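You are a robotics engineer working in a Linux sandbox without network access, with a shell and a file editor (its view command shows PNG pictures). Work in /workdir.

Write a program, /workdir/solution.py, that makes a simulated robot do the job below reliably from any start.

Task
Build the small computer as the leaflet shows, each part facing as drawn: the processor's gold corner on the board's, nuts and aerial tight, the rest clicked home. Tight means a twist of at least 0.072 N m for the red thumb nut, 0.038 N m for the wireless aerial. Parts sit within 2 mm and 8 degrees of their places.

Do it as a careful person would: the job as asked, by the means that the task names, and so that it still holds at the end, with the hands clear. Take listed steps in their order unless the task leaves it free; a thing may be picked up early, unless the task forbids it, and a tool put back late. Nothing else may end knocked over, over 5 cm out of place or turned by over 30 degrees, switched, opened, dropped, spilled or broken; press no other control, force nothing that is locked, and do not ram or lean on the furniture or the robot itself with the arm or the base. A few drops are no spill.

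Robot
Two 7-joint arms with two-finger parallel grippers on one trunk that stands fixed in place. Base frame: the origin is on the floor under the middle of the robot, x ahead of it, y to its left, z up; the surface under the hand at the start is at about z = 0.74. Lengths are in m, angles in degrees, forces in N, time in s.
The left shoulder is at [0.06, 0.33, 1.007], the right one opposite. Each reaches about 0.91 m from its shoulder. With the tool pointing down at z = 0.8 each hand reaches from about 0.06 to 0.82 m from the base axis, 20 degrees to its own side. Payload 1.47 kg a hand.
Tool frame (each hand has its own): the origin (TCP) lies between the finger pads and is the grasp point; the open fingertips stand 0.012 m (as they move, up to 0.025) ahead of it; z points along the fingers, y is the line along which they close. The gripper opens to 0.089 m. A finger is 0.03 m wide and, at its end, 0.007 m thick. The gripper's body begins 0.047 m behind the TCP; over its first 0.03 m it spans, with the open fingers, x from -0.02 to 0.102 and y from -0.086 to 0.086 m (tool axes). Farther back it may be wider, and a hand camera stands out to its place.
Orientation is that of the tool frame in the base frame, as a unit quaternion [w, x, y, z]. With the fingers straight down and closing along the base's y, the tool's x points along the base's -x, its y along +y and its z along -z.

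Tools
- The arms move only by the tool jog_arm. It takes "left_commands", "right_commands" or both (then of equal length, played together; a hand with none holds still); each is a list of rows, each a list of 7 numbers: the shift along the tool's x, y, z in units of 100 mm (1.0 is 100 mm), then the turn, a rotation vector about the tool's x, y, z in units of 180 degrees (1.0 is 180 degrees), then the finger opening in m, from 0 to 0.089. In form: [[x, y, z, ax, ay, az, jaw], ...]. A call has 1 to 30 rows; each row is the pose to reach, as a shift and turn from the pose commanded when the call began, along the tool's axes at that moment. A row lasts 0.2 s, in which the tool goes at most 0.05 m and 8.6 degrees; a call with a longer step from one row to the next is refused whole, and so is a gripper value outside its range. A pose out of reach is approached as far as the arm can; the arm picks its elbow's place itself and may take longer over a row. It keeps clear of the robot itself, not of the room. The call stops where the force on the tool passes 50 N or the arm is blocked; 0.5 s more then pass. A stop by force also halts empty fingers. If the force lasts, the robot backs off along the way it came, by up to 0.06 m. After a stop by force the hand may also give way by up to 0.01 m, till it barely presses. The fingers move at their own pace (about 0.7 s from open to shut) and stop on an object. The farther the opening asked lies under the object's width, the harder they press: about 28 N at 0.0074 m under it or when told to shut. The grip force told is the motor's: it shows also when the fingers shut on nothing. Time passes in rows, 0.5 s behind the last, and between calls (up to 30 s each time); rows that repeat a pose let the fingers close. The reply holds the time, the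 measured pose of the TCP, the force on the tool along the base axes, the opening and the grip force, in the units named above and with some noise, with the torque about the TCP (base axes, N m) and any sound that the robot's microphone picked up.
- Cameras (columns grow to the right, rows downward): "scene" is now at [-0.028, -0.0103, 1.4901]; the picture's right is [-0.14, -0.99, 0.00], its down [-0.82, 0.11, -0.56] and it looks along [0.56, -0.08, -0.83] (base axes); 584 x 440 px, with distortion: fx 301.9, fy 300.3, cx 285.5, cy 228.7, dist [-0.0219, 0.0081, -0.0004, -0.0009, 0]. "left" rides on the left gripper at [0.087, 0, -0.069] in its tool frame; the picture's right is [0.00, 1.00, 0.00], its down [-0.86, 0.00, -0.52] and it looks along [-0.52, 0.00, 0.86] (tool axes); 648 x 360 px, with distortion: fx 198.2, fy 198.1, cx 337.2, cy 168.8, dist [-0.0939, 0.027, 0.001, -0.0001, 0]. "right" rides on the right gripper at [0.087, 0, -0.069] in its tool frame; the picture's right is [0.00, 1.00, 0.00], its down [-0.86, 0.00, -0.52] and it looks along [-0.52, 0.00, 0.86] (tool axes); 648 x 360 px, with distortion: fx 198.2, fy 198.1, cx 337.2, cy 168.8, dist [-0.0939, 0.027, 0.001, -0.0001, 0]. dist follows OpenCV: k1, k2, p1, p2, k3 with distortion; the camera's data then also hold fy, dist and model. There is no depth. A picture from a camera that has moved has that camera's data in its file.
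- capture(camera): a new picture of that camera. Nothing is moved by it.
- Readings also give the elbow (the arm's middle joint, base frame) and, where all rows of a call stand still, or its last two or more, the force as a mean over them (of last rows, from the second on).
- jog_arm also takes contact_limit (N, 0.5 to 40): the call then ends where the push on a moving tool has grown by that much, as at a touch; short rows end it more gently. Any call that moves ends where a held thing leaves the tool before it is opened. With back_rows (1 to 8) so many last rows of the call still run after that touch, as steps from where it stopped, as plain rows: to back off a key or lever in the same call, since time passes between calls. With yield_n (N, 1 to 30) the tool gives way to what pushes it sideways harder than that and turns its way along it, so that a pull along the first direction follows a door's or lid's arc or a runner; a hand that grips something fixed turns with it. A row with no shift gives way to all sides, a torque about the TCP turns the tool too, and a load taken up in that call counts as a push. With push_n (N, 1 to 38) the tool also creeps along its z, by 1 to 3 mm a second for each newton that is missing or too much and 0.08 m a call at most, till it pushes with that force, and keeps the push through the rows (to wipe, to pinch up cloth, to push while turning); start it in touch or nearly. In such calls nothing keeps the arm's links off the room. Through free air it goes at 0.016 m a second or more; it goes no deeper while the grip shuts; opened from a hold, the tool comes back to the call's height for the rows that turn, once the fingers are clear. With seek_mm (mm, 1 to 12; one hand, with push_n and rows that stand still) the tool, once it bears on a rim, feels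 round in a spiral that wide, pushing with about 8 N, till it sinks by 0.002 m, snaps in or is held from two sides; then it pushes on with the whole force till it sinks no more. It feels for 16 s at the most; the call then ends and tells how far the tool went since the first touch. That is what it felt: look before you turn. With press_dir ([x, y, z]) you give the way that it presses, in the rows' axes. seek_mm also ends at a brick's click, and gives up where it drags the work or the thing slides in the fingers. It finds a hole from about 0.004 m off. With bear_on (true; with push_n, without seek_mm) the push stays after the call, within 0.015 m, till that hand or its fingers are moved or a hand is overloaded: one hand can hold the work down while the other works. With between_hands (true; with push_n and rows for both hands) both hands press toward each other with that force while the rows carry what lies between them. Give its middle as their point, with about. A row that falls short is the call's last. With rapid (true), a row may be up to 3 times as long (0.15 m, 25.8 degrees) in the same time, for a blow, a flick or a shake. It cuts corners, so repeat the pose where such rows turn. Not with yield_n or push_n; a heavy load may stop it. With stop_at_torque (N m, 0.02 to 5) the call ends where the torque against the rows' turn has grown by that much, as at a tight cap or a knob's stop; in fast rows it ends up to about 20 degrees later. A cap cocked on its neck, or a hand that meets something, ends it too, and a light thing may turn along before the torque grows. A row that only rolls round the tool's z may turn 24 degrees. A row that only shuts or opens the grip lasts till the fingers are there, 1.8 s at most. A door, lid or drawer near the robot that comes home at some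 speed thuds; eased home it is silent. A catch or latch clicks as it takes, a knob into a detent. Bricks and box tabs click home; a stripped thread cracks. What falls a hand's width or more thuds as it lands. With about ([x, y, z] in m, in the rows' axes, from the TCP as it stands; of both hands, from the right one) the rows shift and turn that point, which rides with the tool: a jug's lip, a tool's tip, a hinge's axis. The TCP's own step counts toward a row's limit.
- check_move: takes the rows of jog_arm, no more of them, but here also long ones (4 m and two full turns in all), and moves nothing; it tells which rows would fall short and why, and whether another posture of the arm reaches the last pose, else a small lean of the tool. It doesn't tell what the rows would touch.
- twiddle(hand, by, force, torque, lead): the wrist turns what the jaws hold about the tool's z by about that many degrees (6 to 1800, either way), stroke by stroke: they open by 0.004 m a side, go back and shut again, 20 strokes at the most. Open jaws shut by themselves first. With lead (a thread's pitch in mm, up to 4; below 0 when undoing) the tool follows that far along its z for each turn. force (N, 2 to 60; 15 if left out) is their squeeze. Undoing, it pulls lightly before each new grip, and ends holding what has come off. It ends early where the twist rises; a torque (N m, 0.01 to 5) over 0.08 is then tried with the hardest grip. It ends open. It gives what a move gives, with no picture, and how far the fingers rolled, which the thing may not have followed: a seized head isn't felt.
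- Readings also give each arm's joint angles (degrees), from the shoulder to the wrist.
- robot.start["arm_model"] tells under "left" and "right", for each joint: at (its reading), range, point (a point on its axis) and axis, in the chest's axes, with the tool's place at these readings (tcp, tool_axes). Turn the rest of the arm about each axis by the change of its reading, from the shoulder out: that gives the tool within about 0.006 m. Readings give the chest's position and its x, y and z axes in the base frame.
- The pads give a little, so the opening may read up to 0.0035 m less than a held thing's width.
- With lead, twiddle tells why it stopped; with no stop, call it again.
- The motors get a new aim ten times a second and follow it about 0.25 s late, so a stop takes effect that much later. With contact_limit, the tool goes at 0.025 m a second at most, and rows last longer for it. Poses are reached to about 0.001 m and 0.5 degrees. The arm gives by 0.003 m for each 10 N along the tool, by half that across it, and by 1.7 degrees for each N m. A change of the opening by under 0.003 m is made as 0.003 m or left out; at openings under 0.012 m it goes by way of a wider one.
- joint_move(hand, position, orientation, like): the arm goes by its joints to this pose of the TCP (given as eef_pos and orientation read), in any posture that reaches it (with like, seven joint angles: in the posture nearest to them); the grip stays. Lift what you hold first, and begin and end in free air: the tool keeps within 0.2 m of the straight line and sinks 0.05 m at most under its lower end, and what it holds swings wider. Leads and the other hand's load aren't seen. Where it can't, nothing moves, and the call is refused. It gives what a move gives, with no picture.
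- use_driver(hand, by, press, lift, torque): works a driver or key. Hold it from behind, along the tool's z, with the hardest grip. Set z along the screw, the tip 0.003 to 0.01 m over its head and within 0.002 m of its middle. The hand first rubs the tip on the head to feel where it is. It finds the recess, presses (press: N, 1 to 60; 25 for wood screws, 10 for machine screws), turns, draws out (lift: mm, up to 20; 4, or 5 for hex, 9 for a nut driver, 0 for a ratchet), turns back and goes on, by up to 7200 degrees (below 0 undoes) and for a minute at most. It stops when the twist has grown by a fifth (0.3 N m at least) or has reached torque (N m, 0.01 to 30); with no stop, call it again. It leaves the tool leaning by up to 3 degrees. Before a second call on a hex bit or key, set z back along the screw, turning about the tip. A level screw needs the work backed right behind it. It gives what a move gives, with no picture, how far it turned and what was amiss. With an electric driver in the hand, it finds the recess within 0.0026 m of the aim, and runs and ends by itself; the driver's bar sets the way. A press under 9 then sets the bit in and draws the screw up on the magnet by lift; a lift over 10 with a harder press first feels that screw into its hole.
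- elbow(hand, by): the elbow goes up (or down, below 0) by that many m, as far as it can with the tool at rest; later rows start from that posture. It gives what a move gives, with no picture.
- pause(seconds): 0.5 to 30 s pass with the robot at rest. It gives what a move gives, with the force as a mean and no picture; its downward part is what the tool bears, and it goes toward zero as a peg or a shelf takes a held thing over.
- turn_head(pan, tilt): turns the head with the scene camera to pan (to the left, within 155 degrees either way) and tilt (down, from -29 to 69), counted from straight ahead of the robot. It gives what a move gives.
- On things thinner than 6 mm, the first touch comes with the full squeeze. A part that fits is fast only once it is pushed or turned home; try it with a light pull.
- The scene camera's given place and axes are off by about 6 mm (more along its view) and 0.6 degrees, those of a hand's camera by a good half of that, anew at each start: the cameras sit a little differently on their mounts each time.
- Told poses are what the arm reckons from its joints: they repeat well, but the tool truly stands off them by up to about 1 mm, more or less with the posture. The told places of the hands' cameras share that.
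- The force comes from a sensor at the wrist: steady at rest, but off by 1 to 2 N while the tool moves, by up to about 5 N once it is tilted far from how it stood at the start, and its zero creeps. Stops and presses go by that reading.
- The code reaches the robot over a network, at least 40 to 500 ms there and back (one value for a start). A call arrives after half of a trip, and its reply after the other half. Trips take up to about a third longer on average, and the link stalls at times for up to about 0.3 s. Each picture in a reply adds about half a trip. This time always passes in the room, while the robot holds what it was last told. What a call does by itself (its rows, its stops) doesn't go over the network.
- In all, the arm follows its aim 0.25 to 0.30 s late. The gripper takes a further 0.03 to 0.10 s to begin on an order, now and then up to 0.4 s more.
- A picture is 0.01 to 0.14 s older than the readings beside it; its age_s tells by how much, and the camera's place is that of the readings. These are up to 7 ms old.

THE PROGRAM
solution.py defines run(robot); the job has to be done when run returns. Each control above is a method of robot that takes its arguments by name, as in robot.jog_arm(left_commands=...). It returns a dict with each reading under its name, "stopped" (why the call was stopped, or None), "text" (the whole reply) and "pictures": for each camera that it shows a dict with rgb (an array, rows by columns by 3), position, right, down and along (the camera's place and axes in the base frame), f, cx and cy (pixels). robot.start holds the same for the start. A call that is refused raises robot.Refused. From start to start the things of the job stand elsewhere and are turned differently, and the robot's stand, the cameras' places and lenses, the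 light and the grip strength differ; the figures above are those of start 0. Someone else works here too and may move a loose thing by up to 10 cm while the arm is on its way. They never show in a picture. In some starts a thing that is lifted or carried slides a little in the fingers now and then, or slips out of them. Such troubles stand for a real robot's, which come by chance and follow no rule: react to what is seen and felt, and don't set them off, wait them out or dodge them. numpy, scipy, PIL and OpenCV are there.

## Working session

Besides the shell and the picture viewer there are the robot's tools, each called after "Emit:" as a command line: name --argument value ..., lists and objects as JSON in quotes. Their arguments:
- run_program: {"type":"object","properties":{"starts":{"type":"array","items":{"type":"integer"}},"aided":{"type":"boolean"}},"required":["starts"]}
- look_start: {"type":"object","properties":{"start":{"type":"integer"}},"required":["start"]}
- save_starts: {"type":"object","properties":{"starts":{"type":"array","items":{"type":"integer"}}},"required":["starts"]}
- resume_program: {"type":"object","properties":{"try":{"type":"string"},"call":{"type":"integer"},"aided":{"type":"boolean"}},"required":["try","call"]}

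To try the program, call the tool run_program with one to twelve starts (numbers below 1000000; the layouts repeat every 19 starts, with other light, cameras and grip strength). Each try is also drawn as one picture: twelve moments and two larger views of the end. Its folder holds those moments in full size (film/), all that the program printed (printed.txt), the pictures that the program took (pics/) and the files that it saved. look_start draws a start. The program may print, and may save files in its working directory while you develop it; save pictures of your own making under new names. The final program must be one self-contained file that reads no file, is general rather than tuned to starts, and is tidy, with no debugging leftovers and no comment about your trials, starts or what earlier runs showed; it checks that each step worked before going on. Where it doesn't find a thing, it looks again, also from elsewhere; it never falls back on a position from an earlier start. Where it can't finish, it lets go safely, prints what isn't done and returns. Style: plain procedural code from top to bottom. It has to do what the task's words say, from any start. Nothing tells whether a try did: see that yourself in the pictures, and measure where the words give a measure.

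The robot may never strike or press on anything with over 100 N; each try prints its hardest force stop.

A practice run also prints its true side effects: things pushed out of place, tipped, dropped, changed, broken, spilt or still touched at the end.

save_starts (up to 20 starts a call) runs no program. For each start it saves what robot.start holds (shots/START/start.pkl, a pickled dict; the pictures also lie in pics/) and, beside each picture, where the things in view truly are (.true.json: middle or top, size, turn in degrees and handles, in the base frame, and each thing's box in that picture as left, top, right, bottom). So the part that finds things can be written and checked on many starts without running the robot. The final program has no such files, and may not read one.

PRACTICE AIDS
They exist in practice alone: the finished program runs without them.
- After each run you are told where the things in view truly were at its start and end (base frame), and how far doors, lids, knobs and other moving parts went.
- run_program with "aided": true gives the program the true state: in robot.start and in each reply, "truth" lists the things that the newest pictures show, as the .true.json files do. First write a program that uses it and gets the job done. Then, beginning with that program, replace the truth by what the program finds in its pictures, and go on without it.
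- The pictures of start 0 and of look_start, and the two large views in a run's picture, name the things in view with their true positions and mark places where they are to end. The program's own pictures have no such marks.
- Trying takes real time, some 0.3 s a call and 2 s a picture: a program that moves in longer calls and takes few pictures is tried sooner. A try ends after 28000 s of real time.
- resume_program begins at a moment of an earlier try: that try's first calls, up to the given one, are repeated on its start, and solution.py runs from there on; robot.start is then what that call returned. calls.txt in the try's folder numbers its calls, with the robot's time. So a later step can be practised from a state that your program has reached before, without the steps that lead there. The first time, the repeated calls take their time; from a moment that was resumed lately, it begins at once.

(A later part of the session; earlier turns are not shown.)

```bash
cd /workdir && cat src/f_world.py
```

```text
# ---------------------------------------------------------------- going about among the things on the table

CAMERA_AND_WRIST = [box(20, 110, -17, 17, -130, -56), box(-60, 60, -60, 60, -310, -160)]


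def kind_of(name):
    return name.rstrip(" 1234")


def shape_of(name):
    return SHAPES[kind_of(name)]


def things_but(job, *names):
    """The shapes and poses of all known things but the named ones."""
    return [(shape_of(name), pose) for name, pose in job["poses"].items() if name not in names]


def things_round(job, name, pose, distance=130):
    """The other things that lie near a part at a pose."""
    return [thing for thing in things_but(job, name) if clearance(shape_of(name)[:1], pose, [thing]) < distance]


def forget(job, name):
    job["last seen"][name] = middle_of(shape_of(name), job["poses"].pop(name))
    job["rides on"].pop(name, None)


def other_hand(job, hand):
    return job["hands"][hand is job["hands"][0]]


def hand_shape(hand, opening):
    """The gripper with its camera and what it holds, in the tool's frame."""
    if hand["holds"]:
        return gripper_shape(hand["width"]) + CAMERA_AND_WRIST + placed(shape_of(hand["holds"]), hand["load"])
    return gripper_shape(opening) + gripper_shape(hand["width"]) + CAMERA_AND_WRIST


def still_holds(job, hand):
    """Notes where the hand's load is, or where it was lost."""
    name = hand["holds"]
    if name:
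        job["poses"][name] = hand["pose"] @ hand["load"]
        if not is_gripping(hand):
            log("LOST", name)  # DEV
            hand["holds"] = None
            forget(job, name)
    return hand["holds"] is not None


def crossing(job, hand, goal, opening):
    """The poses over the hand and over the goal between which it can cross, as low as the things on the way allow."""
    shape, others = hand_shape(hand, opening), things_but(job, hand["holds"], other_hand(job, hand)["holds"])
    way = [hand["aim"], *line_to(hand, hand["aim"], goal, 25)]
    height = TABLE
    if length(to_six(inverse(at_height(way[0], 0)) @ at_height(goal, 0))) > 4:
        height += 50 + max(pose[2, 3] - bottom_of(shape, pose) for pose in way)
        for pose in way:
            while height < TABLE + 400 and clearance(shape, at_height(pose, height), others) < 25:
                height += 10
    return [at_height(pose, max(height, pose[2, 3])) for pose in (way[0], goal)]


def travel(job, hand, goal, opening=WIDE_OPEN):
    """Goes up, across and down to the goal; an empty hand opens on the way. Tells whether it got there."""
    start, end = crossing(job, hand, goal, opening)
    arrived = start[2, 3] < hand["aim"][2, 3] + 1 or move(hand, start)
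    if not hand["holds"]:
        hand["opening"] = min(opening, WIDE_OPEN)
    arrived = arrived and cruise(hand, end, 25 if hand["holds"] else 45)
    if length((hand["pose"] - end)[:2, 3]) < 30 and (is_gripping(hand) or not hand["holds"]):
        arrived = move(hand, goal, step=15, rest=1, contact_limit=8)
    still_holds(job, hand)
    return arrived


def twisted(hand):
    """Whether the upper arm or the forearm has rolled far from its easy posture."""
    return abs(hand["joints"][2]) > 40 or abs(hand["joints"][4]) > 220 - tilt(hand["pose"])


def park(job, hand):
    """Takes the hand out of the way and untwists its arm."""
    goal = pointing([400, 480 * hand["side"], TABLE + 290], 180 * hand["side"])
    if length((hand["pose"] - goal)[:3, 3]) > 20:
        travel(job, hand, goal)
    if twisted(hand) and length((hand["pose"] - goal)[:3, 3]) < 40:
        orientation = np.roll(Rotation.from_matrix(goal[:3, :3]).as_quat(), 1)
        with contextlib.suppress(hand["robot"].Refused):
            note_readings(hand, hand["robot"].joint_move(hand=hand["name"], position=(goal[:3, 3] / 1000).tolist(),
                                                         orientation=orientation.tolist(), like=EASY_POSTURE))
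        log("untwisted", hand["joints"])  # DEV


def make_ready(job, hand):
    park(job, other_hand(job, hand))
    if twisted(hand) and not hand["holds"]:
        park(job, hand)


def survey(job, hand, offset):
    """Views that look nearly straight down on the hand's half of the table."""
    make_ready(job, hand)
    views = []
    for x, y in [(380, 360), (560, 360), (560, 100), (330, 100)]:
        place = [x + offset, hand["side"] * (y + 2 * offset), TABLE + 310]
        travel(job, hand, pointing(place, 90 * hand["side"]) @ turn(y=20))
        views.append(take_view(hand))
    return views


def views_round(job, place, height):
    """Views of a place from four sides, with the nearer tool at a height over the table, or higher where it's tight."""
    hand = job["hands"][int(place[1] < 0)]
    make_ready(job, hand)
    out = (place - hand["shoulder"])[:2]
    point = np.r_[hand["shoulder"][:2] + unit(out) * np.clip(length(out), 270, 640), TABLE + height]
    point[1] = np.clip(point[1], 110 - hand["table end"], hand["table end"] - 110)
    shape, others, views = hand_shape(hand, WIDE_OPEN), things_but(job), []
    yaws = easiest_yaw(hand, point) + np.array([-135, -45, 45, 135])
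    for yaw in yaws[::-1] if wrist_angles(hand, hand["pose"])[0] > yaws.mean() else yaws:
        tool = pointing(point, yaw)
        while clearance(shape, tool, others) < 30:
            tool = shift(z=10) @ tool
        travel(job, hand, tool)
        views.append(take_view(hand))
    return views


# ---------------------------------------------------------------- keeping track of the things

LOOSE = ["processor", "graphics card", "fan", "heat sink", *[f"{kind} {n}" for kind in ("nut", "spacer") for n in "1234"]]
PARTS = [*LOOSE, *IN_HOLDER, "board"]

# The merits from which a part counts as surely found, and as probably found.
SURE, PROBABLE = 2.2, 1.1


def resting_poses(kind):
    rests, step, span = RESTS[kind]
    return [shift(z=TABLE) @ turn(z=yaw) @ rest for rest in rests for yaw in range(0, span, step)]


def fit_loose(job, name, views, span):
    """Fits a thing that lies within a span of its noted pose to the views. Tells whether it is there."""
    kind, pose = kind_of(name), job["poses"][name]
    others, middle = things_round(job, name, pose), shift(*middle_of(SHAPES[kind], pose))
    shape = placed(SHAPES[kind], inverse(middle) @ pose)
    spins = kind in ROUND and not 10 < tilt(pose) < 170
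    turns = [0] if spins or span < 3 else range(-6, 7, 3)
    propped = kind == "graphics card" or (kind in ("heat sink", "fan") and clearance(SHAPES[kind], pose, others) < 1)
    rise, lean = (3, 4) if propped and name not in job["last seen"] else (0.4, 0.1)
    found = search(shape, [middle @ turn(z=yaw) for yaw in turns], views, lattice(1, span, span, 0), others)
    found, edges = refine(shape, found, views, [3, 3, rise, lean, lean, 0.01 if spins else 4], others, 1.5)
    colours = likeness(shape, found, views, others)
    log("fit", name, to_six(inverse(middle) @ found), "edges %.2f colours %.2f" % (edges, colours))  # DEV
    if edges + colours > 0.9:
        job["poses"][name] = found @ inverse(middle) @ pose
    return edges + colours > 0.9


def nearest_views(views, pose, count):
    return sorted(views, key=lambda view: length((view["pose"] - pose)[:2, 3]))[:count]


def find_fixtures(job, views):
    """Notes the table, the leaflet, the board on its stand and the holder with its parts."""
    chart = new_chart(views, 6)
    job["table"] = table_in(chart)
    for hand in job["hands"]:
        hand["table end"] = max(hand["side"] * job["table"]["corners"][:, 1])
    for name in ("leaflet", "board", "holder"):
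        pose, score = spot(chart, LOOKS.get(name, SHAPES[name]), resting_poses(name))[0]
        if name not in job["poses"] and score > 0.5:
            job["poses"][name] = pose
            if name != "leaflet":
                fit_loose(job, name, nearest_views(views, pose, 4), 7)
            riders = {"leaflet": {}, "board": {"stand": np.eye(4)}, "holder": IN_HOLDER}[name]
            job["poses"].update({rider: job["poses"][name] @ place for rider, place in riders.items()})
            job["rides on"].update(dict.fromkeys(riders if name == "holder" else (), name))


def find_loose(job, views):
    """Notes those of the loose parts that aren't known and that the views show in their usual rest."""
    for kind, names in itertools.groupby([name for name in LOOSE if name not in job["poses"]], kind_of):
        candidates = spot(new_chart(views, 3, things_but(job, "holder")), SHAPES[kind], resting_poses(kind), 8)
        log("spot", kind, [(pose[:2, 3].round().tolist(), round(float(score), 2)) for pose, score in candidates])  # DEV
        for name in names:
            while name not in job["poses"] and candidates and candidates[0][1] > 0.45:
                job["poses"][name] = pose = candidates.pop(0)[0]
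                if not fit_loose(job, name, nearest_views(views, pose, 3), 5):
                    del job["poses"][name]
    if "processor" in job["poses"]:
        job["poses"].setdefault("pedestal", job["poses"]["processor"])


def calibrate(job, hand):
    """Learns how the hand's camera truly sits, from views all round the frame."""
    make_ready(job, hand)
    middle, views = job["poses"]["frame"][:3, 3], []
    for yaw, lean, height in [(-120, 0, 120), (-60, 25, 150), (0, 0, 100), (60, 25, 150), (120, 0, 75)]:
        yaw = easiest_yaw(hand, middle) + yaw * hand["side"]
        travel(job, hand, pointing(middle + [0, 0, height], yaw) @ turn(y=lean))
        views.append(take_view(hand))
    mount = MOUNT @ from_six(np.median([to_six(inverse(view["reading"] @ MOUNT) @ view["told"]) for view in views], 0))
    error, pose, edges = camera_error(SHAPES["frame"], job["poses"]["frame"], views)
    log("calibrated", hand["name"], to_six(error), to_six(pose), edges, mount[:3, 3])  # DEV
    if edges > 0.7:
        hand["camera"].update(error=error, mount=mount)
        job["poses"]["frame"] = pose
    return edges > 0.7


def take_stock(job, offset):
    """Looks over the table, calibrates both hand cameras and notes where things are. Tells whether that worked."""
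    surveys = [survey(job, hand, offset) for hand in job["hands"]]

    def best_views():
        return [make_view(view, hand["camera"]) for hand, views in zip(job["hands"], surveys) for view in views]
    for hand, views in zip(job["hands"], surveys):
        hand["camera"]["gains"] = hand["camera"]["gains"] * colour_balance(views)
    frame, score = spot(new_chart(best_views(), 6), SHAPES["frame"], resting_poses("frame"))[0]
    log("frame", to_six(frame), score)  # DEV
    job["poses"], job["rides on"] = {"frame": frame}, {}
    if score < 0.4 or not all(calibrate(job, hand) for hand in job["hands"][::-1]):
        return False
    find_fixtures(job, best_views())
    find_loose(job, best_views())
    return "board" in job["poses"] and "holder" in job["poses"]


def group_of(job, base):
    """The frame or the holder with the parts that ride on it."""
    return [base, *[name for name, under in job["rides on"].items() if under == base]]


def shape_of_group(job, names):
    back = inverse(job["poses"][names[0]])
    return [solid for name in names for solid in placed(shape_of(name), back @ job["poses"][name])]


def carry_group(job, base, motion):
    for name in group_of(job, base):
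        job["poses"][name] = motion @ job["poses"][name]


def fit_group(job, base, views):
    """Fits the frame or the holder, with what rides on it, to the views. Tells whether it is there."""
    names, pose = group_of(job, base), job["poses"][base]
    fitted = [name for name in names if base == "holder" or name in ("frame", "board")]
    shape = shape_of_group(job, fitted)
    others = [thing for thing in things_but(job, *fitted) if clearance(shape[:1], pose, [thing]) < 150]
    level = shift(*pose[:2, 3], TABLE) @ turn(z=heading(pose)) @ RESTS[base][0][0]
    found = search(shape, [level @ turn(z=yaw) for yaw in range(-4, 5, 2)], views, lattice(1, 10, 10, 1) * [1, 1, 2], others)
    found, edges = refine(shape, found, views, [3, 3, 0.6, 0.2, 0.2, 2], others, 1.5)
    log("group", base, to_six(inverse(level) @ found), "edges %.2f" % edges)  # DEV
    if edges > 0.5:
        carry_group(job, base, found @ inverse(pose))
    return edges > 0.5


def find_group_again(job, base):
    """Looks for the frame or the holder round its noted place. Tells whether it was found."""
    pose = job["poses"][base]
    views = views_round(job, pose[:3, 3], 200)
    if fit_group(job, base, views):
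        return True
    chart = new_chart(views, 6, middle=pose[:2, 3], span=(300, 300))
    motion = spot(chart, shape_of_group(job, group_of(job, base)), resting_poses(base))[0][0] @ inverse(pose)
    carry_group(job, base, motion)
    if fit_group(job, base, views):
        return True
    carry_group(job, base, inverse(motion))
    return False


def sightings(job, name, views, place, spans):
    """Where the views may show a part within each span round a place, as (merit, pose), best first."""
    rng, others, centring = job["chance"], things_but(job), shift(*-middle_of(shape_of(name)))
    known = [job["table"], *[dict(solid, material="any") if thing == "leaflet" else solid
                             for thing, pose in job["poses"].items() for solid in placed(shape_of(thing), pose)]]
    views, found = [with_evidence(view, known) for view in views], []
    for span in spans:
        spots = rng.uniform([-span, -span, 0], [span, span, 1], (100000 + span ** 2, 3))
        spots = np.c_[spots[:, :2] + place[:2], TABLE + 110 * spots[:, 2] ** 1.5]
        for _, pose in found if span > 100 else ():
            spots = spots[length(spots - middle_of(shape_of(name), pose)) > 40]
        merit, pose = hunt(placed(shape_of(name), centring), views, spots, others, rng)
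        log("sighted", name, span, "%.2f" % merit, pose[:3, 3], "tilt %.0f" % tilt(pose))  # DEV
        found.append((merit, pose @ centring))
        if merit > SURE:
            break
    return sorted(found, key=first, reverse=True)


def look_closely(job, name, place):
    """The best sighting of a part near a place, from views that keep clear of it however it stands."""
    height = 45 + (50 if name == "board" else np.ptp(corners_of(shape_of(name)), axis=0).max())
    for _ in range(2):
        merit, pose = sightings(job, name, views_round(job, place, height), place, (25, 50, 100))[0]
        if merit < PROBABLE or length((middle_of(shape_of(name), pose) - place)[:2]) < 30:
            break
        place = middle_of(shape_of(name), pose)
    return merit, pose


def places_to_look(job, name):
    """Where a part may be: where it was last seen, then what wide views show round there, then anywhere."""
    if name in job["last seen"]:
        place = job["last seen"][name]
        yield place
        for merit, pose in sightings(job, name, views_round(job, place, 200), place, (130, 250, 250)):
            if merit > PROBABLE:
                yield middle_of(shape_of(name), pose)
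    views = [view for hand in job["hands"] for view in survey(job, hand, job["chance"].uniform(-20, 30))]
    for merit, pose in sightings(job, name, views, job["table"]["middle"], (650, 650, 650)):
        if merit > PROBABLE:
            yield middle_of(shape_of(name), pose)


def settled(name, pose):
    """A sighted pose, with a spacer's ends swapped if need be, set level on the table where it nearly is."""
    shape = shape_of(name)
    middle = shift(*middle_of(shape))
    if kind_of(name) == "spacer" and tilt(pose) > 90:
        pose = pose @ middle @ turn(x=180) @ inverse(middle)
    if tilt(pose) < 3 and bottom_of(shape, pose) < TABLE + 1.5:
        pose = shift(*middle_of(shape, pose)) @ turn(z=heading(pose)) @ inverse(middle)
    gap = bottom_of(shape, pose) - TABLE
    return shift(z=-gap) @ pose if gap < 1.5 else pose


def look_again(job, name):
    """Looks for a part whose place isn't known. Tells whether it was found."""
    found = [(PROBABLE, None)]
    for place in places_to_look(job, name):
        found.append(look_closely(job, name, place))
        if found[-1][0] > SURE:
            break
    _, pose = max(found, key=first)
    if pose is not None:
        job["poses"][name], job["last seen"][name] = settled(name, pose), middle_of(shape_of(name), pose)
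    return pose is not None
```

```bash
cd /workdir && cat src/g_pick.py
```

```text
# ---------------------------------------------------------------- choosing grips

# A grip holds the tool's pose in the part's frame, the width of the part there and how shaky the hold is.
# Costs have no unit: 1 is a slight awkwardness, and HOPELESS is not worth a try.
HOPELESS = 80
FINGER_ROOMS = (5.0, 2.2)


def fitting_grips(kind):
    """The grips with which a part is fitted."""
    return [{"tool": pointing(tips, yaw + flip) @ shift(slide, 0, -tip_depth(width)), "width": width,
             "shaky": shaky + abs(slide) / 3, "use": "fitting"}
            for tips, yaws, width, shaky in GRIPS[kind] for yaw in yaws for flip in (0, 180)
            for slide in ((0, -9, 9) if kind == "spacer" else (0,))]


def pinch_lines(kind, pose):
    """The places where a part can be pinched along a nearly level line, as upright tool poses with the widths."""
    level = np.degrees(np.arctan2(pose[2, 1], pose[2, 0]))
    for (point, axis, width), flip in itertools.product(PINCHES[kind], (1, -1)):
        for spin in level + np.arange(0, 180, 30) if kind in ROUND and axis < 2 else [0]:
            across = flip * (pose @ turn(z=spin))[:3, axis]
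            if abs(across[2]) < (0.3 if kind in ROUND else 0.72):
                upright, sideways = shift(*apply(pose, point)), unit(np.cross([0, 0, 1], across))
                upright[:3, :3] = np.c_[sideways, across, np.cross(sideways, across)]
                yield upright, width


def pinching_grips(kind, pose, others):
    """Other grips for a part as it lies, each as deep as what is under the part allows."""
    for (upright, width), lean, slide in itertools.product(pinch_lines(kind, pose), (0, -12, 12, -25, 25, -40, 40), (0, -9, 9, -12, 12)):
        fingers = gripper_shape(width + 2)
        for depth in (7, 5.5, 4.3, 3, 1.7):
            tool = upright @ turn(y=lean) @ shift(slide, 0, depth - tip_depth(width))
            if bottom_of(fingers, tool) > TABLE + depth / 5 - 0.2 and clearance(fingers, tool, [(SHAPES[kind], pose), *others]) > 0.3:
                shaky = (abs(slide) / 9) ** 3 + 9 / depth + (slide / depth) ** 2 / 2
                yield {"tool": inverse(pose) @ tool, "width": width, "shaky": shaky, "use": "pinch"}
                break


def rough_grips(kind, pose, others):
    """Grips that only straddle some of a part, which then shifts as the fingers shut."""
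    points = apply(pose, samples_of(SHAPES[kind], 500)["points"])
    for yaw, lean in itertools.product(range(0, 180, 15), [(0, 0), (25, 0), (-25, 0), (0, 25), (0, -25)]):
        axes = pointing(points.mean(0), yaw) @ turn(*lean)
        local = apply(inverse(axes), points)
        for slide in np.linspace(local[:, 0].min() - 5, local[:, 0].max() + 5, 7):
            slab = local[abs(local[:, 0] - slide) < 16]
            for depth in (35, 25, 16, 10, 6, 3.5):
                tip = slab[:, 2].min() + depth
                low, high = (slab[pick(np.where(slab[:, 2] < tip + 1, slab[:, 1], np.nan))] for pick in (np.nanargmin, np.nanargmax))
                width, tips = high[1] - low[1], axes @ shift(slide, (low[1] + high[1]) / 2, tip)
                swept = [block(0, 0, 14, width / 2 + 8, -30, tip_depth(width / 2) - tip_depth(width))]
                if 1 < width < 80 and bottom_of(swept, tips) > TABLE and clearance(swept, tips, others) > 0:
                    yield from ({"tool": inverse(pose) @ tips @ turn(z=flip) @ shift(z=-tip_depth(width)), "width": round(width),
                                 "shaky": 32 + 30 / depth - 14 * unit(high - low)[1], "use": "rough"} for flip in (0, 180))
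                    break


def reach_cost(hand, tool):
    """How awkward a tool pose is for the arm, which should keep before its shoulder and within the table's ends."""
    stretch, roll, elbow = arm_at(hand, tool)
    wrist, camera = hand["side"] * apply(tool, [(0, 0, -WRIST_BEHIND), (110, 0, -90)])[:, 1] - hand["table end"]
    return (abs(roll) / 100 + max(abs(roll) - 145, 0) + (180 - tilt(tool)) / 15
            + max(stretch - 490, 160 - stretch, 0) / 25 + max(stretch - 630, 2 * (138 - stretch), 0) / 2
            + max(-elbow - 100, 0) / 20 + max(wrist + 60, camera, 0) / 2)


@functools.lru_cache(maxsize=64)
def open_hand(width, room):
    """All that a hand takes up while it shuts on a width from some room on either side."""
    return gripper_shape(min(width + 2 * room, WIDE_OPEN)) + gripper_shape(width)[2::5] + CAMERA_AND_WRIST


def crowding(tool, width, others):
    """How awkwardly close the open hand comes to the table and other things, and the best room for its fingers."""
    costs = []
    for room in FINGER_ROOMS:
        shape = open_hand(width, room)
        gaps = [clearance(shape, tool, [thing]) for thing in others]
        cost = sum(max(12 - gap, 0) / 3 + 5 * max(1.5 - gap, 0) + 15 * max(-gap, 0) for gap in gaps)
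        costs.append((cost + 20 * max(TABLE - bottom_of(shape, tool), 0) + FINGER_ROOMS[0] - room, room))
        if min(gaps, default=9) > 1.5:
            break
    return min(costs)


def cheapest(options, rest):
    """Among (cost, option) pairs, the cheapest as completed by a slow function that adds the rest of the cost."""
    best = (HOPELESS, None)
    for cost, option in sorted(options, key=first):
        if cost < best[0]:
            more, completed = rest(option, best[0] - cost)
            best = min(best, (cost + more, completed), key=first)
    return best


def seat_turns(name):
    return range(0, 360, 20) if kind_of(name) in ROUND else (0, 180) if name == "heat sink" else (0,)


def fitting_costs(job, name, seat, grip):
    """For each hand, how awkward it is to fit the part with this grip."""
    seated = job["poses"]["frame"] @ seat
    tools = [seated @ turn(z=yaw) @ grip["tool"] for yaw in seat_turns(name)]
    tight = 0 if kind_of(name) in ROUND else crowding(shift(z=5) @ tools[0], grip["width"] - 3, things_round(job, name, seated))[0]
    return [min(tight, 25) + min(reach_cost(hand, tool) for tool in tools) for hand in job["hands"]]


def setting_down(name, grip):
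    """How little is gained by setting a part down from this grip, and the tool's lean with which it's done best."""
    kind, options = kind_of(name), []
    for lean in range(-70, 71, 5):
        tool = DOWN @ turn(y=lean)
        part = tool @ inverse(grip["tool"])
        fall = max(bottom_of(SHAPES[kind], part) - bottom_of(open_hand(grip["width"], 4), tool) + 0.5, 0)
        askew = abs(wrap(tilt(part), 180 if kind == "spacer" else 360))
        options.append((abs(lean) / 15 + 3 * fall + (8 + askew / 8 + 10 * (askew > 25) if kind in STURDY else 35), lean))
    return min(options)


def meeting_pose(giver, held, taken, place):
    """The pose of a part that changes hands, in which each tool leans in from its own side."""
    left = unit(giver["side"] * (taken[:3, 2] - held[:3, 2]) + 1e-6)
    up = square_to(-held[:3, 2] - taken[:3, 2] - 0.05 * held[:3, 0], left)
    pose = shift(*place)
    pose[:3, :3] = np.cross(left, up), left, up
    return pose @ shift(*-(held + taken)[:3, 3] / 2)


def handing_over(job, giver, grip, takings, limit):
    """How awkward it is to pass a part from a grip to the best of the other hand's (cost, grip) pairs, and that grip."""
    def reach(taken):
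        meeting = meeting_pose(giver, grip["tool"], taken["tool"], (430, 0, TABLE + 150))
        return reach_cost(giver, meeting @ grip["tool"]) + reach_cost(other_hand(job, giver), meeting @ taken["tool"])

    def tightness(taken, _):
        high = shift(z=2 * TABLE)
        return crowding(high @ taken["tool"], taken["width"], [(open_hand(grip["width"], 4), high @ grip["tool"])])[0], taken
    options = [(cost + taken["shaky"] + reach(taken), taken) for cost, taken in takings]
    return cheapest([option for option in options if option[0] < limit], tightness)


def plan_pick(job, name, seat):
    """The best way to take a part, if there is one: the hand, its grip and opening, and what comes next."""
    kind, pose = kind_of(name), job["poses"][name]
    others, fittings = things_round(job, name, pose, 220), fitting_grips(kind)
    costs = np.array([fitting_costs(job, name, seat, grip) for grip in fittings]).T

    def options(grips, costs):
        for hand, hand_costs in zip(job["hands"], costs):
            for grip, cost in zip(grips, hand_costs):
                tool = pose @ grip["tool"]
                failures = sum(np.exp(-length(to_six(inverse(tool) @ tried)) / 12) for by, tried in job["failed"] if by == hand["name"])
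                way = length(to_six(inverse(hand["pose"]) @ tool)) / 400
                yield cost + grip["shaky"] + reach_cost(hand, tool) + 15 * failures + way, {"hand": hand, "grip": grip}

    def rest(plan, limit):
        hand, grip = plan["hand"], plan["grip"]
        cost, room = crowding(pose @ grip["tool"], grip["width"], others)
        more, next_grip = 0, None
        if grip["use"] == "rough":
            more = 20 * max(0.5 - clearance(gripper_shape(grip["width"] + 2 * room), grip["tool"], [(SHAPES[kind], shift())]), 0)
        if grip["use"] == "pinch" and cost < limit:
            more = setting_down(name, grip)[0]
            if kind not in ("spacer", "nut"):
                takings = zip(costs[int(hand is job["hands"][0])], fittings)
                more, next_grip = min((more, None), handing_over(job, hand, grip, takings, min(more, limit - cost + 8)), key=first)
            more -= 8
        return cost + more, dict(plan, opening=grip["width"] + 2 * room, next_grip=next_grip)
    best = cheapest(options(fittings, costs), rest)
    for limit, more_grips in [(14, pinching_grips), (35, rough_grips)]:
        if best[0] > limit + costs.min():
            grips = list(more_grips(kind, pose, things_round(job, name, pose, 25)))
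            best = min(best, cheapest(options(grips, np.full((2, len(grips)), 8 + costs.min())), rest), key=first)
    log("plan", name, *([best[1]["hand"]["name"], "cost %.1f" % best[0], best[1]["grip"]["width"], best[1]["opening"], wrist_angles(best[1]["hand"], pose @ best[1]["grip"]["tool"]), best[1]["grip"]["tool"][:3, 3], "handover" if best[1]["next_grip"] else best[1]["grip"]["use"]] if best[1] else ["NONE"]))  # DEV
    return best[1]


# ---------------------------------------------------------------- picking up and putting down


def turn_fan_as_drawn(job, view):
    """Notes which of its four sides the fan turns where, by its seven blades."""
    angles = np.radians(np.arange(0, 360, 3))
    ring = np.vstack([np.c_[radius * np.cos(angles), radius * np.sin(angles), 0 * angles + 11] for radius in (14, 17)])
    colour = sample(view["image"], pixels_of(view, apply(job["poses"]["fan"], ring))[None])[0]
    phase = np.degrees(np.angle((colour[:, 2] - colour[:, 0]) @ np.exp(7j * np.tile(angles, 2)))) / 7
    yaw = min((0, 90, 180, 270), key=lambda yaw: abs(wrap(phase - yaw - 1.3, 360 / 7)))
    log("fan phase", phase, yaw, wrap(phase - yaw - 1.3, 360 / 7))  # DEV
    job["poses"]["fan"] = job["poses"]["fan"] @ turn(z=yaw)


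def hover_over(job, name, grip):
    """The tool pose short of a grip from which the camera sees the part before the fingers."""
    depth = tip_depth(grip["width"]) - bottom_of(shape_of(name), inverse(grip["tool"]))
    return job["poses"][name] @ grip["tool"] @ shift(z=-depth - 22)


def close_on(job, hand, name, grip):
    """Moves from the hover onto the part and shuts the fingers, or else draws back. Tells whether they hold it."""
    goal, hover, opening = job["poses"][name] @ grip["tool"], hover_over(job, name, grip), hand["opening"]
    move(hand, hover @ shift(z=12), goal, step=5, rest=1, contact_limit=5)
    miss = to_six(inverse(hand["pose"]) @ goal)
    if length(miss) < 2.5:
        set_opening(hand, 0 if grip["use"] == "rough" else grip["width"] - 12)
        log("closed", name, hand["width"], grip["width"], miss, hand["force"])  # DEV
        if is_gripping(hand) and (grip["use"] == "rough" or -4 < hand["width"] - grip["width"] < 2):
            hand.update(holds=name, load=from_six(miss * [1, 0, 1, 0, 1, 0]) @ inverse(grip["tool"]), held_width=hand["width"])
            job["rides on"].pop(name, None)
            return True
        set_opening(hand, max(opening, hand["width"] + 4))
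    log("MISSED", name, miss)  # DEV
    job["failed"].append((hand["name"], goal))
    move(hand, hand["aim"] @ shift(z=-length((hover - hand["aim"])[:3, 3])), step=10)
    return False


def look_before_taking(job, hand, name):
    """Corrects a part's pose by a view from the hover. Tells whether the part is there."""
    view = take_view(hand)
    if name in job["rides on"]:
        return fit_group(job, "holder", [view])
    seen = fit_loose(job, name, [view], 6)
    if seen and name == "fan" and tilt(job["poses"][name]) < 30:
        turn_fan_as_drawn(job, view)
    return seen


def take_hold(job, name, seat):
    """Goes to a part whose place is noted, looks at it closely and grips it. Gives the plan by which it did, if any."""
    for _ in range(8):
        plan, before = plan_pick(job, name, seat), job["poses"][name]
        if not plan:
            break
        hand, hover, goal = plan["hand"], hover_over(job, name, plan["grip"]), before @ plan["grip"]["tool"]
        make_ready(job, hand)
        if not reaches(hand, *crossing(job, hand, hover, plan["opening"]), hover, goal):
            job["failed"] += [(hand["name"], goal @ turn(z=roll)) for roll in range(0, 360, 15)]
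            continue
        travel(job, hand, hover, plan["opening"])
        if not look_before_taking(job, hand, name) and name != job["just found"]:
            if name in job["rides on"] and find_group_again(job, "holder"):
                job["just found"] = name
                continue
            break
        change = to_six(inverse(goal) @ job["poses"][name] @ plan["grip"]["tool"])
        if length(change[:3]) < 4 and length(change[3:]) < 10:
            if close_on(job, hand, name, plan["grip"]):
                return plan
            break
    forget(job, name)
    return None


def lift(job, hand):
    """Raises the held part, or lets go of a stray one that is caught on something. Tells whether it came along."""
    name = hand["holds"]
    care = {"contact_limit": 7 if name == "board" else 4} if name in job["last seen"] else {}
    if not move(hand, shift(z=30) @ hand["aim"], step=10, **care) and care and still_holds(job, hand):
        log("CAUGHT", name)  # DEV
        job["failed"].append((hand["name"], hand["pose"]))
        let_go(job, hand, 45)
        forget(job, name)
    return still_holds(job, hand)


def let_go(job, hand, rise):
    """Opens the fingers and draws back."""
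    relax(hand)
    hand["holds"] = None
    set_opening(hand, hand["held_width"] + 8)
    move(hand, hand["aim"] @ shift(z=-rise), step=15, rest=1)


def put_down(job, hand):
    """Sets the held part down on a clear part of the table, as upright as the grip allows."""
    name, table = hand["holds"], job["table"]
    shape, others = shape_of(name), things_but(job, name)
    _, lean = setting_down(name, {"tool": inverse(hand["load"]), "width": hand["held_width"]})
    options = []
    for yaw in range(0, 360, 30):
        tool = pointing([0, 0, 0], yaw) @ turn(y=lean)
        tool = shift(*-middle_of(shape, tool @ hand["load"])[:2], -bottom_of(shape, tool @ hand["load"])) @ tool
        for place in lattice(30, 240, 540, 0) + [480, 0, TABLE]:
            goal = shift(*place) @ tool
            to_edge = (table["limits"] - corners_of(shape[:1], goal @ hand["load"]) @ table["normals"].T)[:, :4].min()
            reach = reach_cost(hand, goal) + reach_cost(hand, pointing(place, easiest_yaw(hand, place)))
            options.append((reach + max(70 - to_edge, 0) / 4 + length(to_six(inverse(hand["pose"]) @ goal)) / 150, goal))

    def tightness(goal, limit):
        gap = clearance(shape[:1], goal @ hand["load"], others)
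        cost = max(45 - gap, 0) / 5 + 3 * max(8 - gap, 0)
        return cost + (crowding(goal, hand["held_width"], others)[0] if cost < limit else 0), goal
    for _ in range(6):
        cost, goal = cheapest(options, tightness)
        if goal is None or reaches(hand, *crossing(job, hand, goal, 0), goal):
            break
        options = [option for option in options if length(to_six(inverse(goal) @ option[1])) > 70]
    if goal is None:
        goal = shift(z=TABLE - bottom_of(shape, job["poses"][name])) @ hand["pose"]
    log("put down", name, "cost %.1f" % cost, goal[:3, 3], wrist_angles(hand, goal))  # DEV
    travel(job, hand, shift(z=12) @ goal)
    if hand["holds"]:
        move(hand, shift(z=-15) @ goal, step=2, contact_limit=2.5)
    if still_holds(job, hand):
        let_go(job, hand, 45)
        forget(job, name)


def slip_in(view, hand, tool, others=()):
    """How the part that a hand at a tool pose holds has slid about its pads, as a view shows, and the support."""
    name, pads = hand["holds"], shift(z=tip_depth(hand["width"]) - 8)
    shape, start = placed(shape_of(name), inverse(pads) @ hand["load"]), tool @ pads
    leeway, tilts = [2, 0.3, 3, 0.3, 3, 0.3], lattice(3, 0, 18)
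    if name == "board":
        leeway, tilts = [2, 1, 3, 3, 3, 1], np.r_[lattice(1.5, 9, 0), lattice(1.5, 0, 9)]
    found, edges = refine(shape, start, [view], leeway, others)
    slides = lattice(1, 9, 0, 10) @ tool[:3, :3].T
    far = search(shape, [start @ turn(*angles) for angles in tilts], [view], slides, others)
    far, far_edges = refine(shape, far, [view], leeway, others, 1.5)
    log("load", name, to_six(inverse(start) @ found), "edges %.2f" % edges, to_six(inverse(start) @ far), "edges %.2f" % far_edges)  # DEV
    if far_edges > edges + 0.1:
        found, edges = far, far_edges
    return to_six(inverse(start) @ found), edges


def note_slip(job, hand, slip):
    pads = shift(z=tip_depth(hand["width"]) - 8)
    hand["load"] = pads @ from_six(slip) @ inverse(pads) @ hand["load"]
    job["poses"][hand["holds"]] = hand["pose"] @ hand["load"]


def inspect_load(job, hand):
    """Shows the held part to the other hand's camera and notes how it sits. Tells whether it can be fitted so.

    It is shown from two opposite sides, so that the errors of the arms cancel.
    """
    looker, side, others = other_hand(job, hand), hand["side"], things_but(job, hand["holds"])
    depth = middle_of(shape_of(hand["holds"]), hand["load"])[2]
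    shown = [pointing([400, 0, TABLE + depth + 90], side * yaw) for yaw in (15, 195)]
    looking = pointing([400, -side * 130, TABLE + 110], 90 * side) @ turn(y=-30)
    while min(*[clearance(hand_shape(hand, 0), tool, others) for tool in shown],
              clearance(hand_shape(looker, WIDE_OPEN), looking, others)) < 30:
        *shown, looking = (shift(z=10) @ tool for tool in (*shown, looking))
    fits = []
    for tool in shown:
        if travel(job, hand, tool) and travel(job, looker, looking) and still_holds(job, hand):
            fits.append(slip_in(take_view(looker), hand, hand["pose"], [(gripper_shape(hand["width"]), hand["pose"])]))
    park(job, looker)
    if len(fits) < 2 or not still_holds(job, hand):
        return False
    (slip, edges), (other_slip, other_edges) = fits
    log("inspected", (slip + other_slip) / 2, slip - other_slip)  # DEV
    if min(edges, other_edges) < 0.35 or length(slip - other_slip) > 8:
        return False
    note_slip(job, hand, (slip + other_slip) / 2)
    return tilt(hand["load"]) > 165


def take_from(job, giver, taker, grip):
    """Grips the part that the other hand holds out. Tells whether that worked."""
    name = giver["holds"]
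    view = take_view(giver)
    note_slip(job, giver, slip_in(view, giver, view["tool"])[0])
    travel(job, taker, hover_over(job, name, grip), grip["width"] + 15)
    if not still_holds(job, giver):
        return False
    view, pose = take_view(taker), job["poses"][name]
    gripper = [solid if k % 5 == 2 else faint(solid) for k, solid in enumerate(gripper_shape(giver["width"]))]
    shape = shape_of(name) + placed(gripper, inverse(giver["load"]))
    found, edges = refine(shape, search(shape, [pose], [view], lattice(1, 3, 3, 3)), [view], [2, 2, 2, 0.4, 0.4, 0.4])
    log("meeting", to_six(inverse(pose) @ found), edges)  # DEV
    job["poses"][name] = found
    return close_on(job, taker, name, grip)


def change_hands(job, giver, grip):
    """Passes the held part to the other hand over a clear place. Gives that hand if it holds the part."""
    name, taker = giver["holds"], other_hand(job, giver)
    held, taken, others = inverse(giver["load"]), grip["tool"], things_but(job, name)

    def tightness(pose, _):
        room = clearance(shape_of(name), at_height(pose, TABLE), others)
        return (max(80 - room, 0) / 20 + crowding(shift(z=-40) @ pose @ held, giver["held_width"], others)[0]
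                + crowding(shift(z=-40) @ pose @ taken, grip["width"], others)[0]), pose
    meetings = [meeting_pose(giver, held, taken, place) for place in lattice(60, 120, 240, 60) + [430, 0, TABLE + 190]]
    _, meeting = cheapest([(reach_cost(giver, pose @ held) + reach_cost(taker, pose @ taken) + (pose[2, 3] - TABLE) / 30, pose)
                           for pose in meetings], tightness)
    if meeting is None or not travel(job, giver, meeting @ held):
        return None
    if not any(giver["holds"] and take_from(job, giver, taker, grip) for _ in range(2)):
        move(taker, taker["aim"] @ shift(z=-60))
        park(job, taker)
        return None
    let_go(job, giver, 70)
    park(job, giver)
    return taker if still_holds(job, taker) else None
```

```bash
cd /workdir && cat src/h_job.py
```

```text
# ---------------------------------------------------------------- fitting

PROBES = [(1.6, 0), (-1.6, 0), (0, 1.6), (0, -1.6), (3.2, 0), (-3.2, 0), (1.6, 1.6), (1.6, -1.6), (-1.6, 1.6), (-1.6, -1.6)]


def off_seat(job, name, seat):
    """How far a part is from its seat: sideways, upward and in its turn."""
    off = inverse(job["poses"]["frame"] @ seat) @ job["poses"][name]
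    yaw = min(abs(wrap(heading(off) - yaw)) for yaw in seat_turns(name)) * (kind_of(name) not in ROUND)
    return length(off[:2, 3]), off[2, 3], max(tilt(off), yaw)


def is_seated(job, name, seat):
    aside, above, turned = off_seat(job, name, seat)
    return aside < 1.8 and abs(above) < 1.5 and turned < (1.2 if name == "board" else 4)


def note_seated(job, name, seat):
    job["poses"][name], job["rides on"][name] = job["poses"]["frame"] @ seat, "frame"


def bring_over(job, hand, seat, entry):
    """Carries the held part to just over its seat. Gives the tool's pose with the part seated, if it got there."""
    name = hand["holds"]

    def tool_at(yaw):
        return job["poses"]["frame"] @ seat @ turn(z=yaw) @ inverse(hand["load"])

    def cost(yaw):
        tool = tool_at(yaw)
        tight = crowding(shift(z=4) @ tool, hand["held_width"], things_round(job, name, tool))[0]
        if kind_of(name) in TWISTS:
            return tight + reach_cost(hand, tool) + abs(arm_at(hand, tool @ turn(z=100))[1]) / 20
        return tight + reach_cost(hand, tool) - tool[:2, 0] @ (tool - job["poses"]["frame"])[:2, 3] / 100
    yaw = min(seat_turns(name), key=cost)
    travel(job, hand, shift(z=entry + 14) @ tool_at(yaw))
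    if not hand["holds"]:
        return None
    view = take_view(hand)
    if name == "board":
        note_slip(job, hand, slip_in(view, hand, view["tool"])[0])
    if kind_of(name) in ("spacer", "nut"):
        slip, edges = slip_in(view, hand, view["tool"])
        if edges < 0.6 or abs(slip[0]) > 3:
            return None
    job["frame lost"] = not fit_group(job, "frame", [view])
    return None if job["frame lost"] else tool_at(yaw)


def height_over(hand, tool):
    return hand["pose"][2, 3] - tool[2, 3]


def lower_onto(hand, tool, entry):
    """Brings the held part down on its seat from just above, till it bears on something."""
    if height_over(hand, tool) < entry + 8:
        above = at_height(tool, max(hand["pose"][2, 3], tool[2, 3] + entry) + 4)
        move(hand, at_height(hand["aim"], above[2, 3]), above, step=4, rest=1)
    elif not move(hand, shift(z=entry + 3) @ tool, step=4, rest=1, contact_limit=4):
        return
    if is_gripping(hand):
        move(hand, shift(z=-3) @ tool, step=1.5, contact_limit=3)


def slide_in(hand, tool, rim):
    """Leans lightly on a part that bears on its seat's rim. Tells whether it is past the rim."""
    if height_over(hand, tool) > rim - 2.5:
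        push(hand, 4)
    if rim - 2.5 < height_over(hand, tool) < rim - 1.2:
        push(hand, 9)
    log("fed", to_six(inverse(tool) @ hand["pose"]), hand["force"], hand["torque"])  # DEV
    return height_over(hand, tool) < rim - 2.5


def start_thread(hand):
    """Gives the held part half a turn under a light push. Tells whether it then withstands a light pull."""
    start = hand["aim"]
    for _ in range(2):
        play(hand, [hand["aim"] @ turn(z=angle) for angle in range(10, 101, 10)], push_n=3)
    bearing = hand["pose"]
    for rise in (1.5, 3):
        move(hand, shift(z=rise) @ bearing, rest=2)
        log("pulled", to_six(inverse(bearing) @ hand["pose"]), hand["force"])  # DEV
        if hand["force"][2] > 1.3:
            move(hand, bearing, rest=1)
            return True
    move(hand, at_height(start, bearing[2, 3] + 4))
    return False


def feed_in(job, hand, seat, entry):
    """Enters the held part at its seat: by sight, by sight again, then by feel. Gives the tool's pose when seated."""
    kind, rim, tool, away = kind_of(hand["holds"]), entry, None, 1
    for attempt, (x, y) in enumerate([(0, 0), (0, 0), *PROBES]):
        if attempt == 1 and kind in (*TOPS, "aerial") and not inspect_load(job, hand):
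            break
        if attempt < 2:
            tool = bring_over(job, hand, seat, entry)
        if tool is None:
            break
        lower_onto(hand, tool @ shift(away * x, y), entry)
        if not still_holds(job, hand):
            break
        log("lowered", to_six(inverse(tool) @ hand["pose"]), hand["force"])  # DEV
        if kind == "processor" or (start_thread(hand) if kind in TWISTS else slide_in(hand, tool, rim)):
            return tool
        if not still_holds(job, hand) or (attempt > 0 and height_over(hand, tool) > entry + 4):
            break
        if attempt == 1:
            rim, away = max(rim, height_over(hand, tool)), -1 if hand["torque"][1] > 0 else 1
    return None


def tighten(hand, twist):
    """Screws the held part down till the twist is reached twice running. Tells whether it was."""
    tight, lowest = 0, hand["pose"][2, 3] - 4
    for _ in range(7):
        reply = hand["robot"].twiddle(hand=hand["name"], by=1800, force=25, torque=twist, lead=0.7)
        note_readings(hand, reply)
        log_move(hand, hand["pose"], "twiddle stop", reply)  # DEV
        hand.update(holds=None, opening=hand["width"])
        tight = tight + 1 if "rose to the torque" in str(reply["stopped"]) else 0
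        if tight == 2:
            break
        if hand["pose"][2, 3] < lowest - 1:
            move(hand, at_height(hand["aim"], lowest))
    return tight == 2


def push_home(hand, tool, clicks):
    """Pushes harder and harder till there have been more clicks or the fingers slide. Tells whether it clicked."""
    for force in (12, 24, 38):
        if hand["clicks"] == clicks and height_over(hand, tool) > -2.5 - force / 12:
            push(hand, force)
    return hand["clicks"] > clicks


def press_home(job, hand, name):
    """Presses a part in its seat with the fingertips. Tells whether it clicked or went all the way."""
    opening, clicks = max(hand["held_width"] - 13, 0), hand["clicks"]
    top = apply(job["poses"][name], TOPS[kind_of(name)])
    tool = pointing(top, wrist_angles(hand, hand["aim"])[0]) @ shift(0, 0 if opening else 3.7, -tip_depth(opening))
    move(hand, at_height(hand["aim"], tool[2, 3] + 30), shift(z=30) @ tool, step=10)
    set_opening(hand, opening)
    touched = not move(hand, shift(z=-3) @ tool, step=3, contact_limit=3) and height_over(hand, tool) < 8
    log("touched", to_six(inverse(tool) @ hand["pose"]), hand["force"], hand["torque"])  # DEV
    home = touched and (push_home(hand, tool, clicks) or abs(height_over(hand, tool)) < 0.8)
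    log("pressed", home, to_six(inverse(tool) @ hand["pose"]), hand["force"])  # DEV
    relax(hand)
    move(hand, shift(z=30) @ hand["aim"], step=10)
    return home


def seen_in_seat(job, name, seat, view):
    """Tells whether the view shows a part in its seat."""
    kind, pose = kind_of(name), job["poses"][name]
    others = things_round(job, name, pose)
    job["poses"][name], edges = refine(SHAPES[kind], pose, [view], [1, 1, 1, 2, 2, 0.01 if kind in ROUND else 2], others)
    colours = likeness(SHAPES[kind], job["poses"][name], [view], others)
    log("seated", name, to_six(inverse(pose) @ job["poses"][name]), "edges %.2f colours %.2f" % (edges, colours))  # DEV
    seen = edges + colours > 1.15 and is_seated(job, name, seat)
    note_seated(job, name, seat)
    return seen


def fit_part(job, hand, seat, tool, clicks):
    """Sends a part that has entered its seat home and lets go of it. Tells whether it is home.

    The clicks are those that the hand had heard before the part entered.
    """
    name, kind = hand["holds"], kind_of(hand["holds"])
    clicked = kind in TOPS and push_home(hand, tool, clicks)
    tight = kind not in TWISTS or tighten(hand, TWISTS[kind])
    log("home", clicked, tight, to_six(inverse(tool) @ hand["pose"]), hand["force"])  # DEV
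    let_go(job, hand, 45)
    note_seated(job, name, seat)
    view = take_view(hand)
    fit_group(job, "frame", [view])
    if (clicked or press_home(job, hand, name)) if kind in TOPS else (tight and seen_in_seat(job, name, seat, view)):
        return True
    if kind in TWISTS and tight:
        job["tight"].add(name)
    forget(job, name)
    return False


# ---------------------------------------------------------------- the job


def lies_under_board(job, name):
    return clearance(shape_of(name), shift(z=20) @ job["poses"][name], [(SHAPES["board"], job["poses"]["board"])]) < -1


def set_board_aside(job):
    """Takes the board off its stand, to get at what lies under its rim."""
    job["board aside"] = True
    plan = take_hold(job, "board", BOARD_SEAT)
    if plan and lift(job, plan["hand"]):
        put_down(job, plan["hand"])
    look_again(job, "board")


def find_part(job, name):
    """Makes sure that the places of the frame and of a part are noted and the part is free. Tells whether they are."""
    if job["frame lost"]:
        job["frame lost"] = not find_group_again(job, "frame")
    job["just found"] = name if name not in job["poses"] and look_again(job, name) else None
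    if kind_of(name) == "spacer" and not job["board aside"] and (name not in job["poses"] or lies_under_board(job, name)):
        set_board_aside(job)
        return find_part(job, name)
    return name in job["poses"] and not job["frame lost"]


def try_to_fit(job, name, seat, entry):
    """One try at a step, from taking the part to checking it in its seat. Tells whether it is home."""
    kind = kind_of(name)
    if (kind not in (*TOPS, *TWISTS) or name in job["tight"]) and is_seated(job, name, seat):
        note_seated(job, name, seat)
        return True
    plan = take_hold(job, name, seat)
    if not plan:
        return False
    hand, (aside, above, turned) = plan["hand"], off_seat(job, name, seat)
    if kind in TWISTS and plan["grip"]["use"] == "fitting" and aside < 2 and above < entry + 1 and turned < 8:
        return fit_part(job, hand, seat, shift(z=-above) @ hand["pose"], hand["clicks"])
    if not lift(job, hand):
        return False
    if plan["grip"]["use"] != "fitting":
        hand = plan["next_grip"] and change_hands(job, hand, plan["next_grip"])
        if not hand or kind in STURDY:
            return False
    if (plan["next_grip"] or kind == "drive") and not inspect_load(job, hand):
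        return False
    clicks = hand["clicks"]
    tool = feed_in(job, hand, seat, entry)
    return tool is not None and fit_part(job, hand, seat, tool, clicks)


def do_step(job, kind, seat, entry):
    """Fits the next part of a kind. Tells whether it is home."""
    name = next(name for name in PARTS if kind_of(name) == kind and job["rides on"].get(name) != "frame")
    job["failed"], searches = [], 0
    for _ in range(9):
        if not find_part(job, name):
            searches += 1
        elif try_to_fit(job, name, seat, entry):
            return True
        for hand in job["hands"]:
            if still_holds(job, hand):
                put_down(job, hand)
        if searches == 2:
            break
    return False


def run(robot):
    job = {"hands": [new_hand(robot, "left"), new_hand(robot, "right")], "poses": {}, "rides on": {}, "last seen": {},
           "failed": [], "tight": set(), "just found": None, "frame lost": False, "board aside": False,
           "chance": np.random.default_rng(0)}
    job = resumed(job, robot)  # DEV
    steps = list(STEPS)
    if job["poses"] or any(take_stock(job, offset) for offset in (0, 25, -20)):  # DEV
    #FINAL if any(take_stock(job, offset) for offset in (0, 25, -20)):
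        while steps and (skip_step(job, len(STEPS) - len(steps), steps[0][0]) or do_step(job, *steps[0])):  # DEV
        #FINAL while steps and do_step(job, *steps[0]):
            steps.pop(0)
    for hand in job["hands"]:
        park(job, hand)
    print("Not done: " + ", ".join(kind for kind, _, _ in steps) if steps else "The computer is built.")
```

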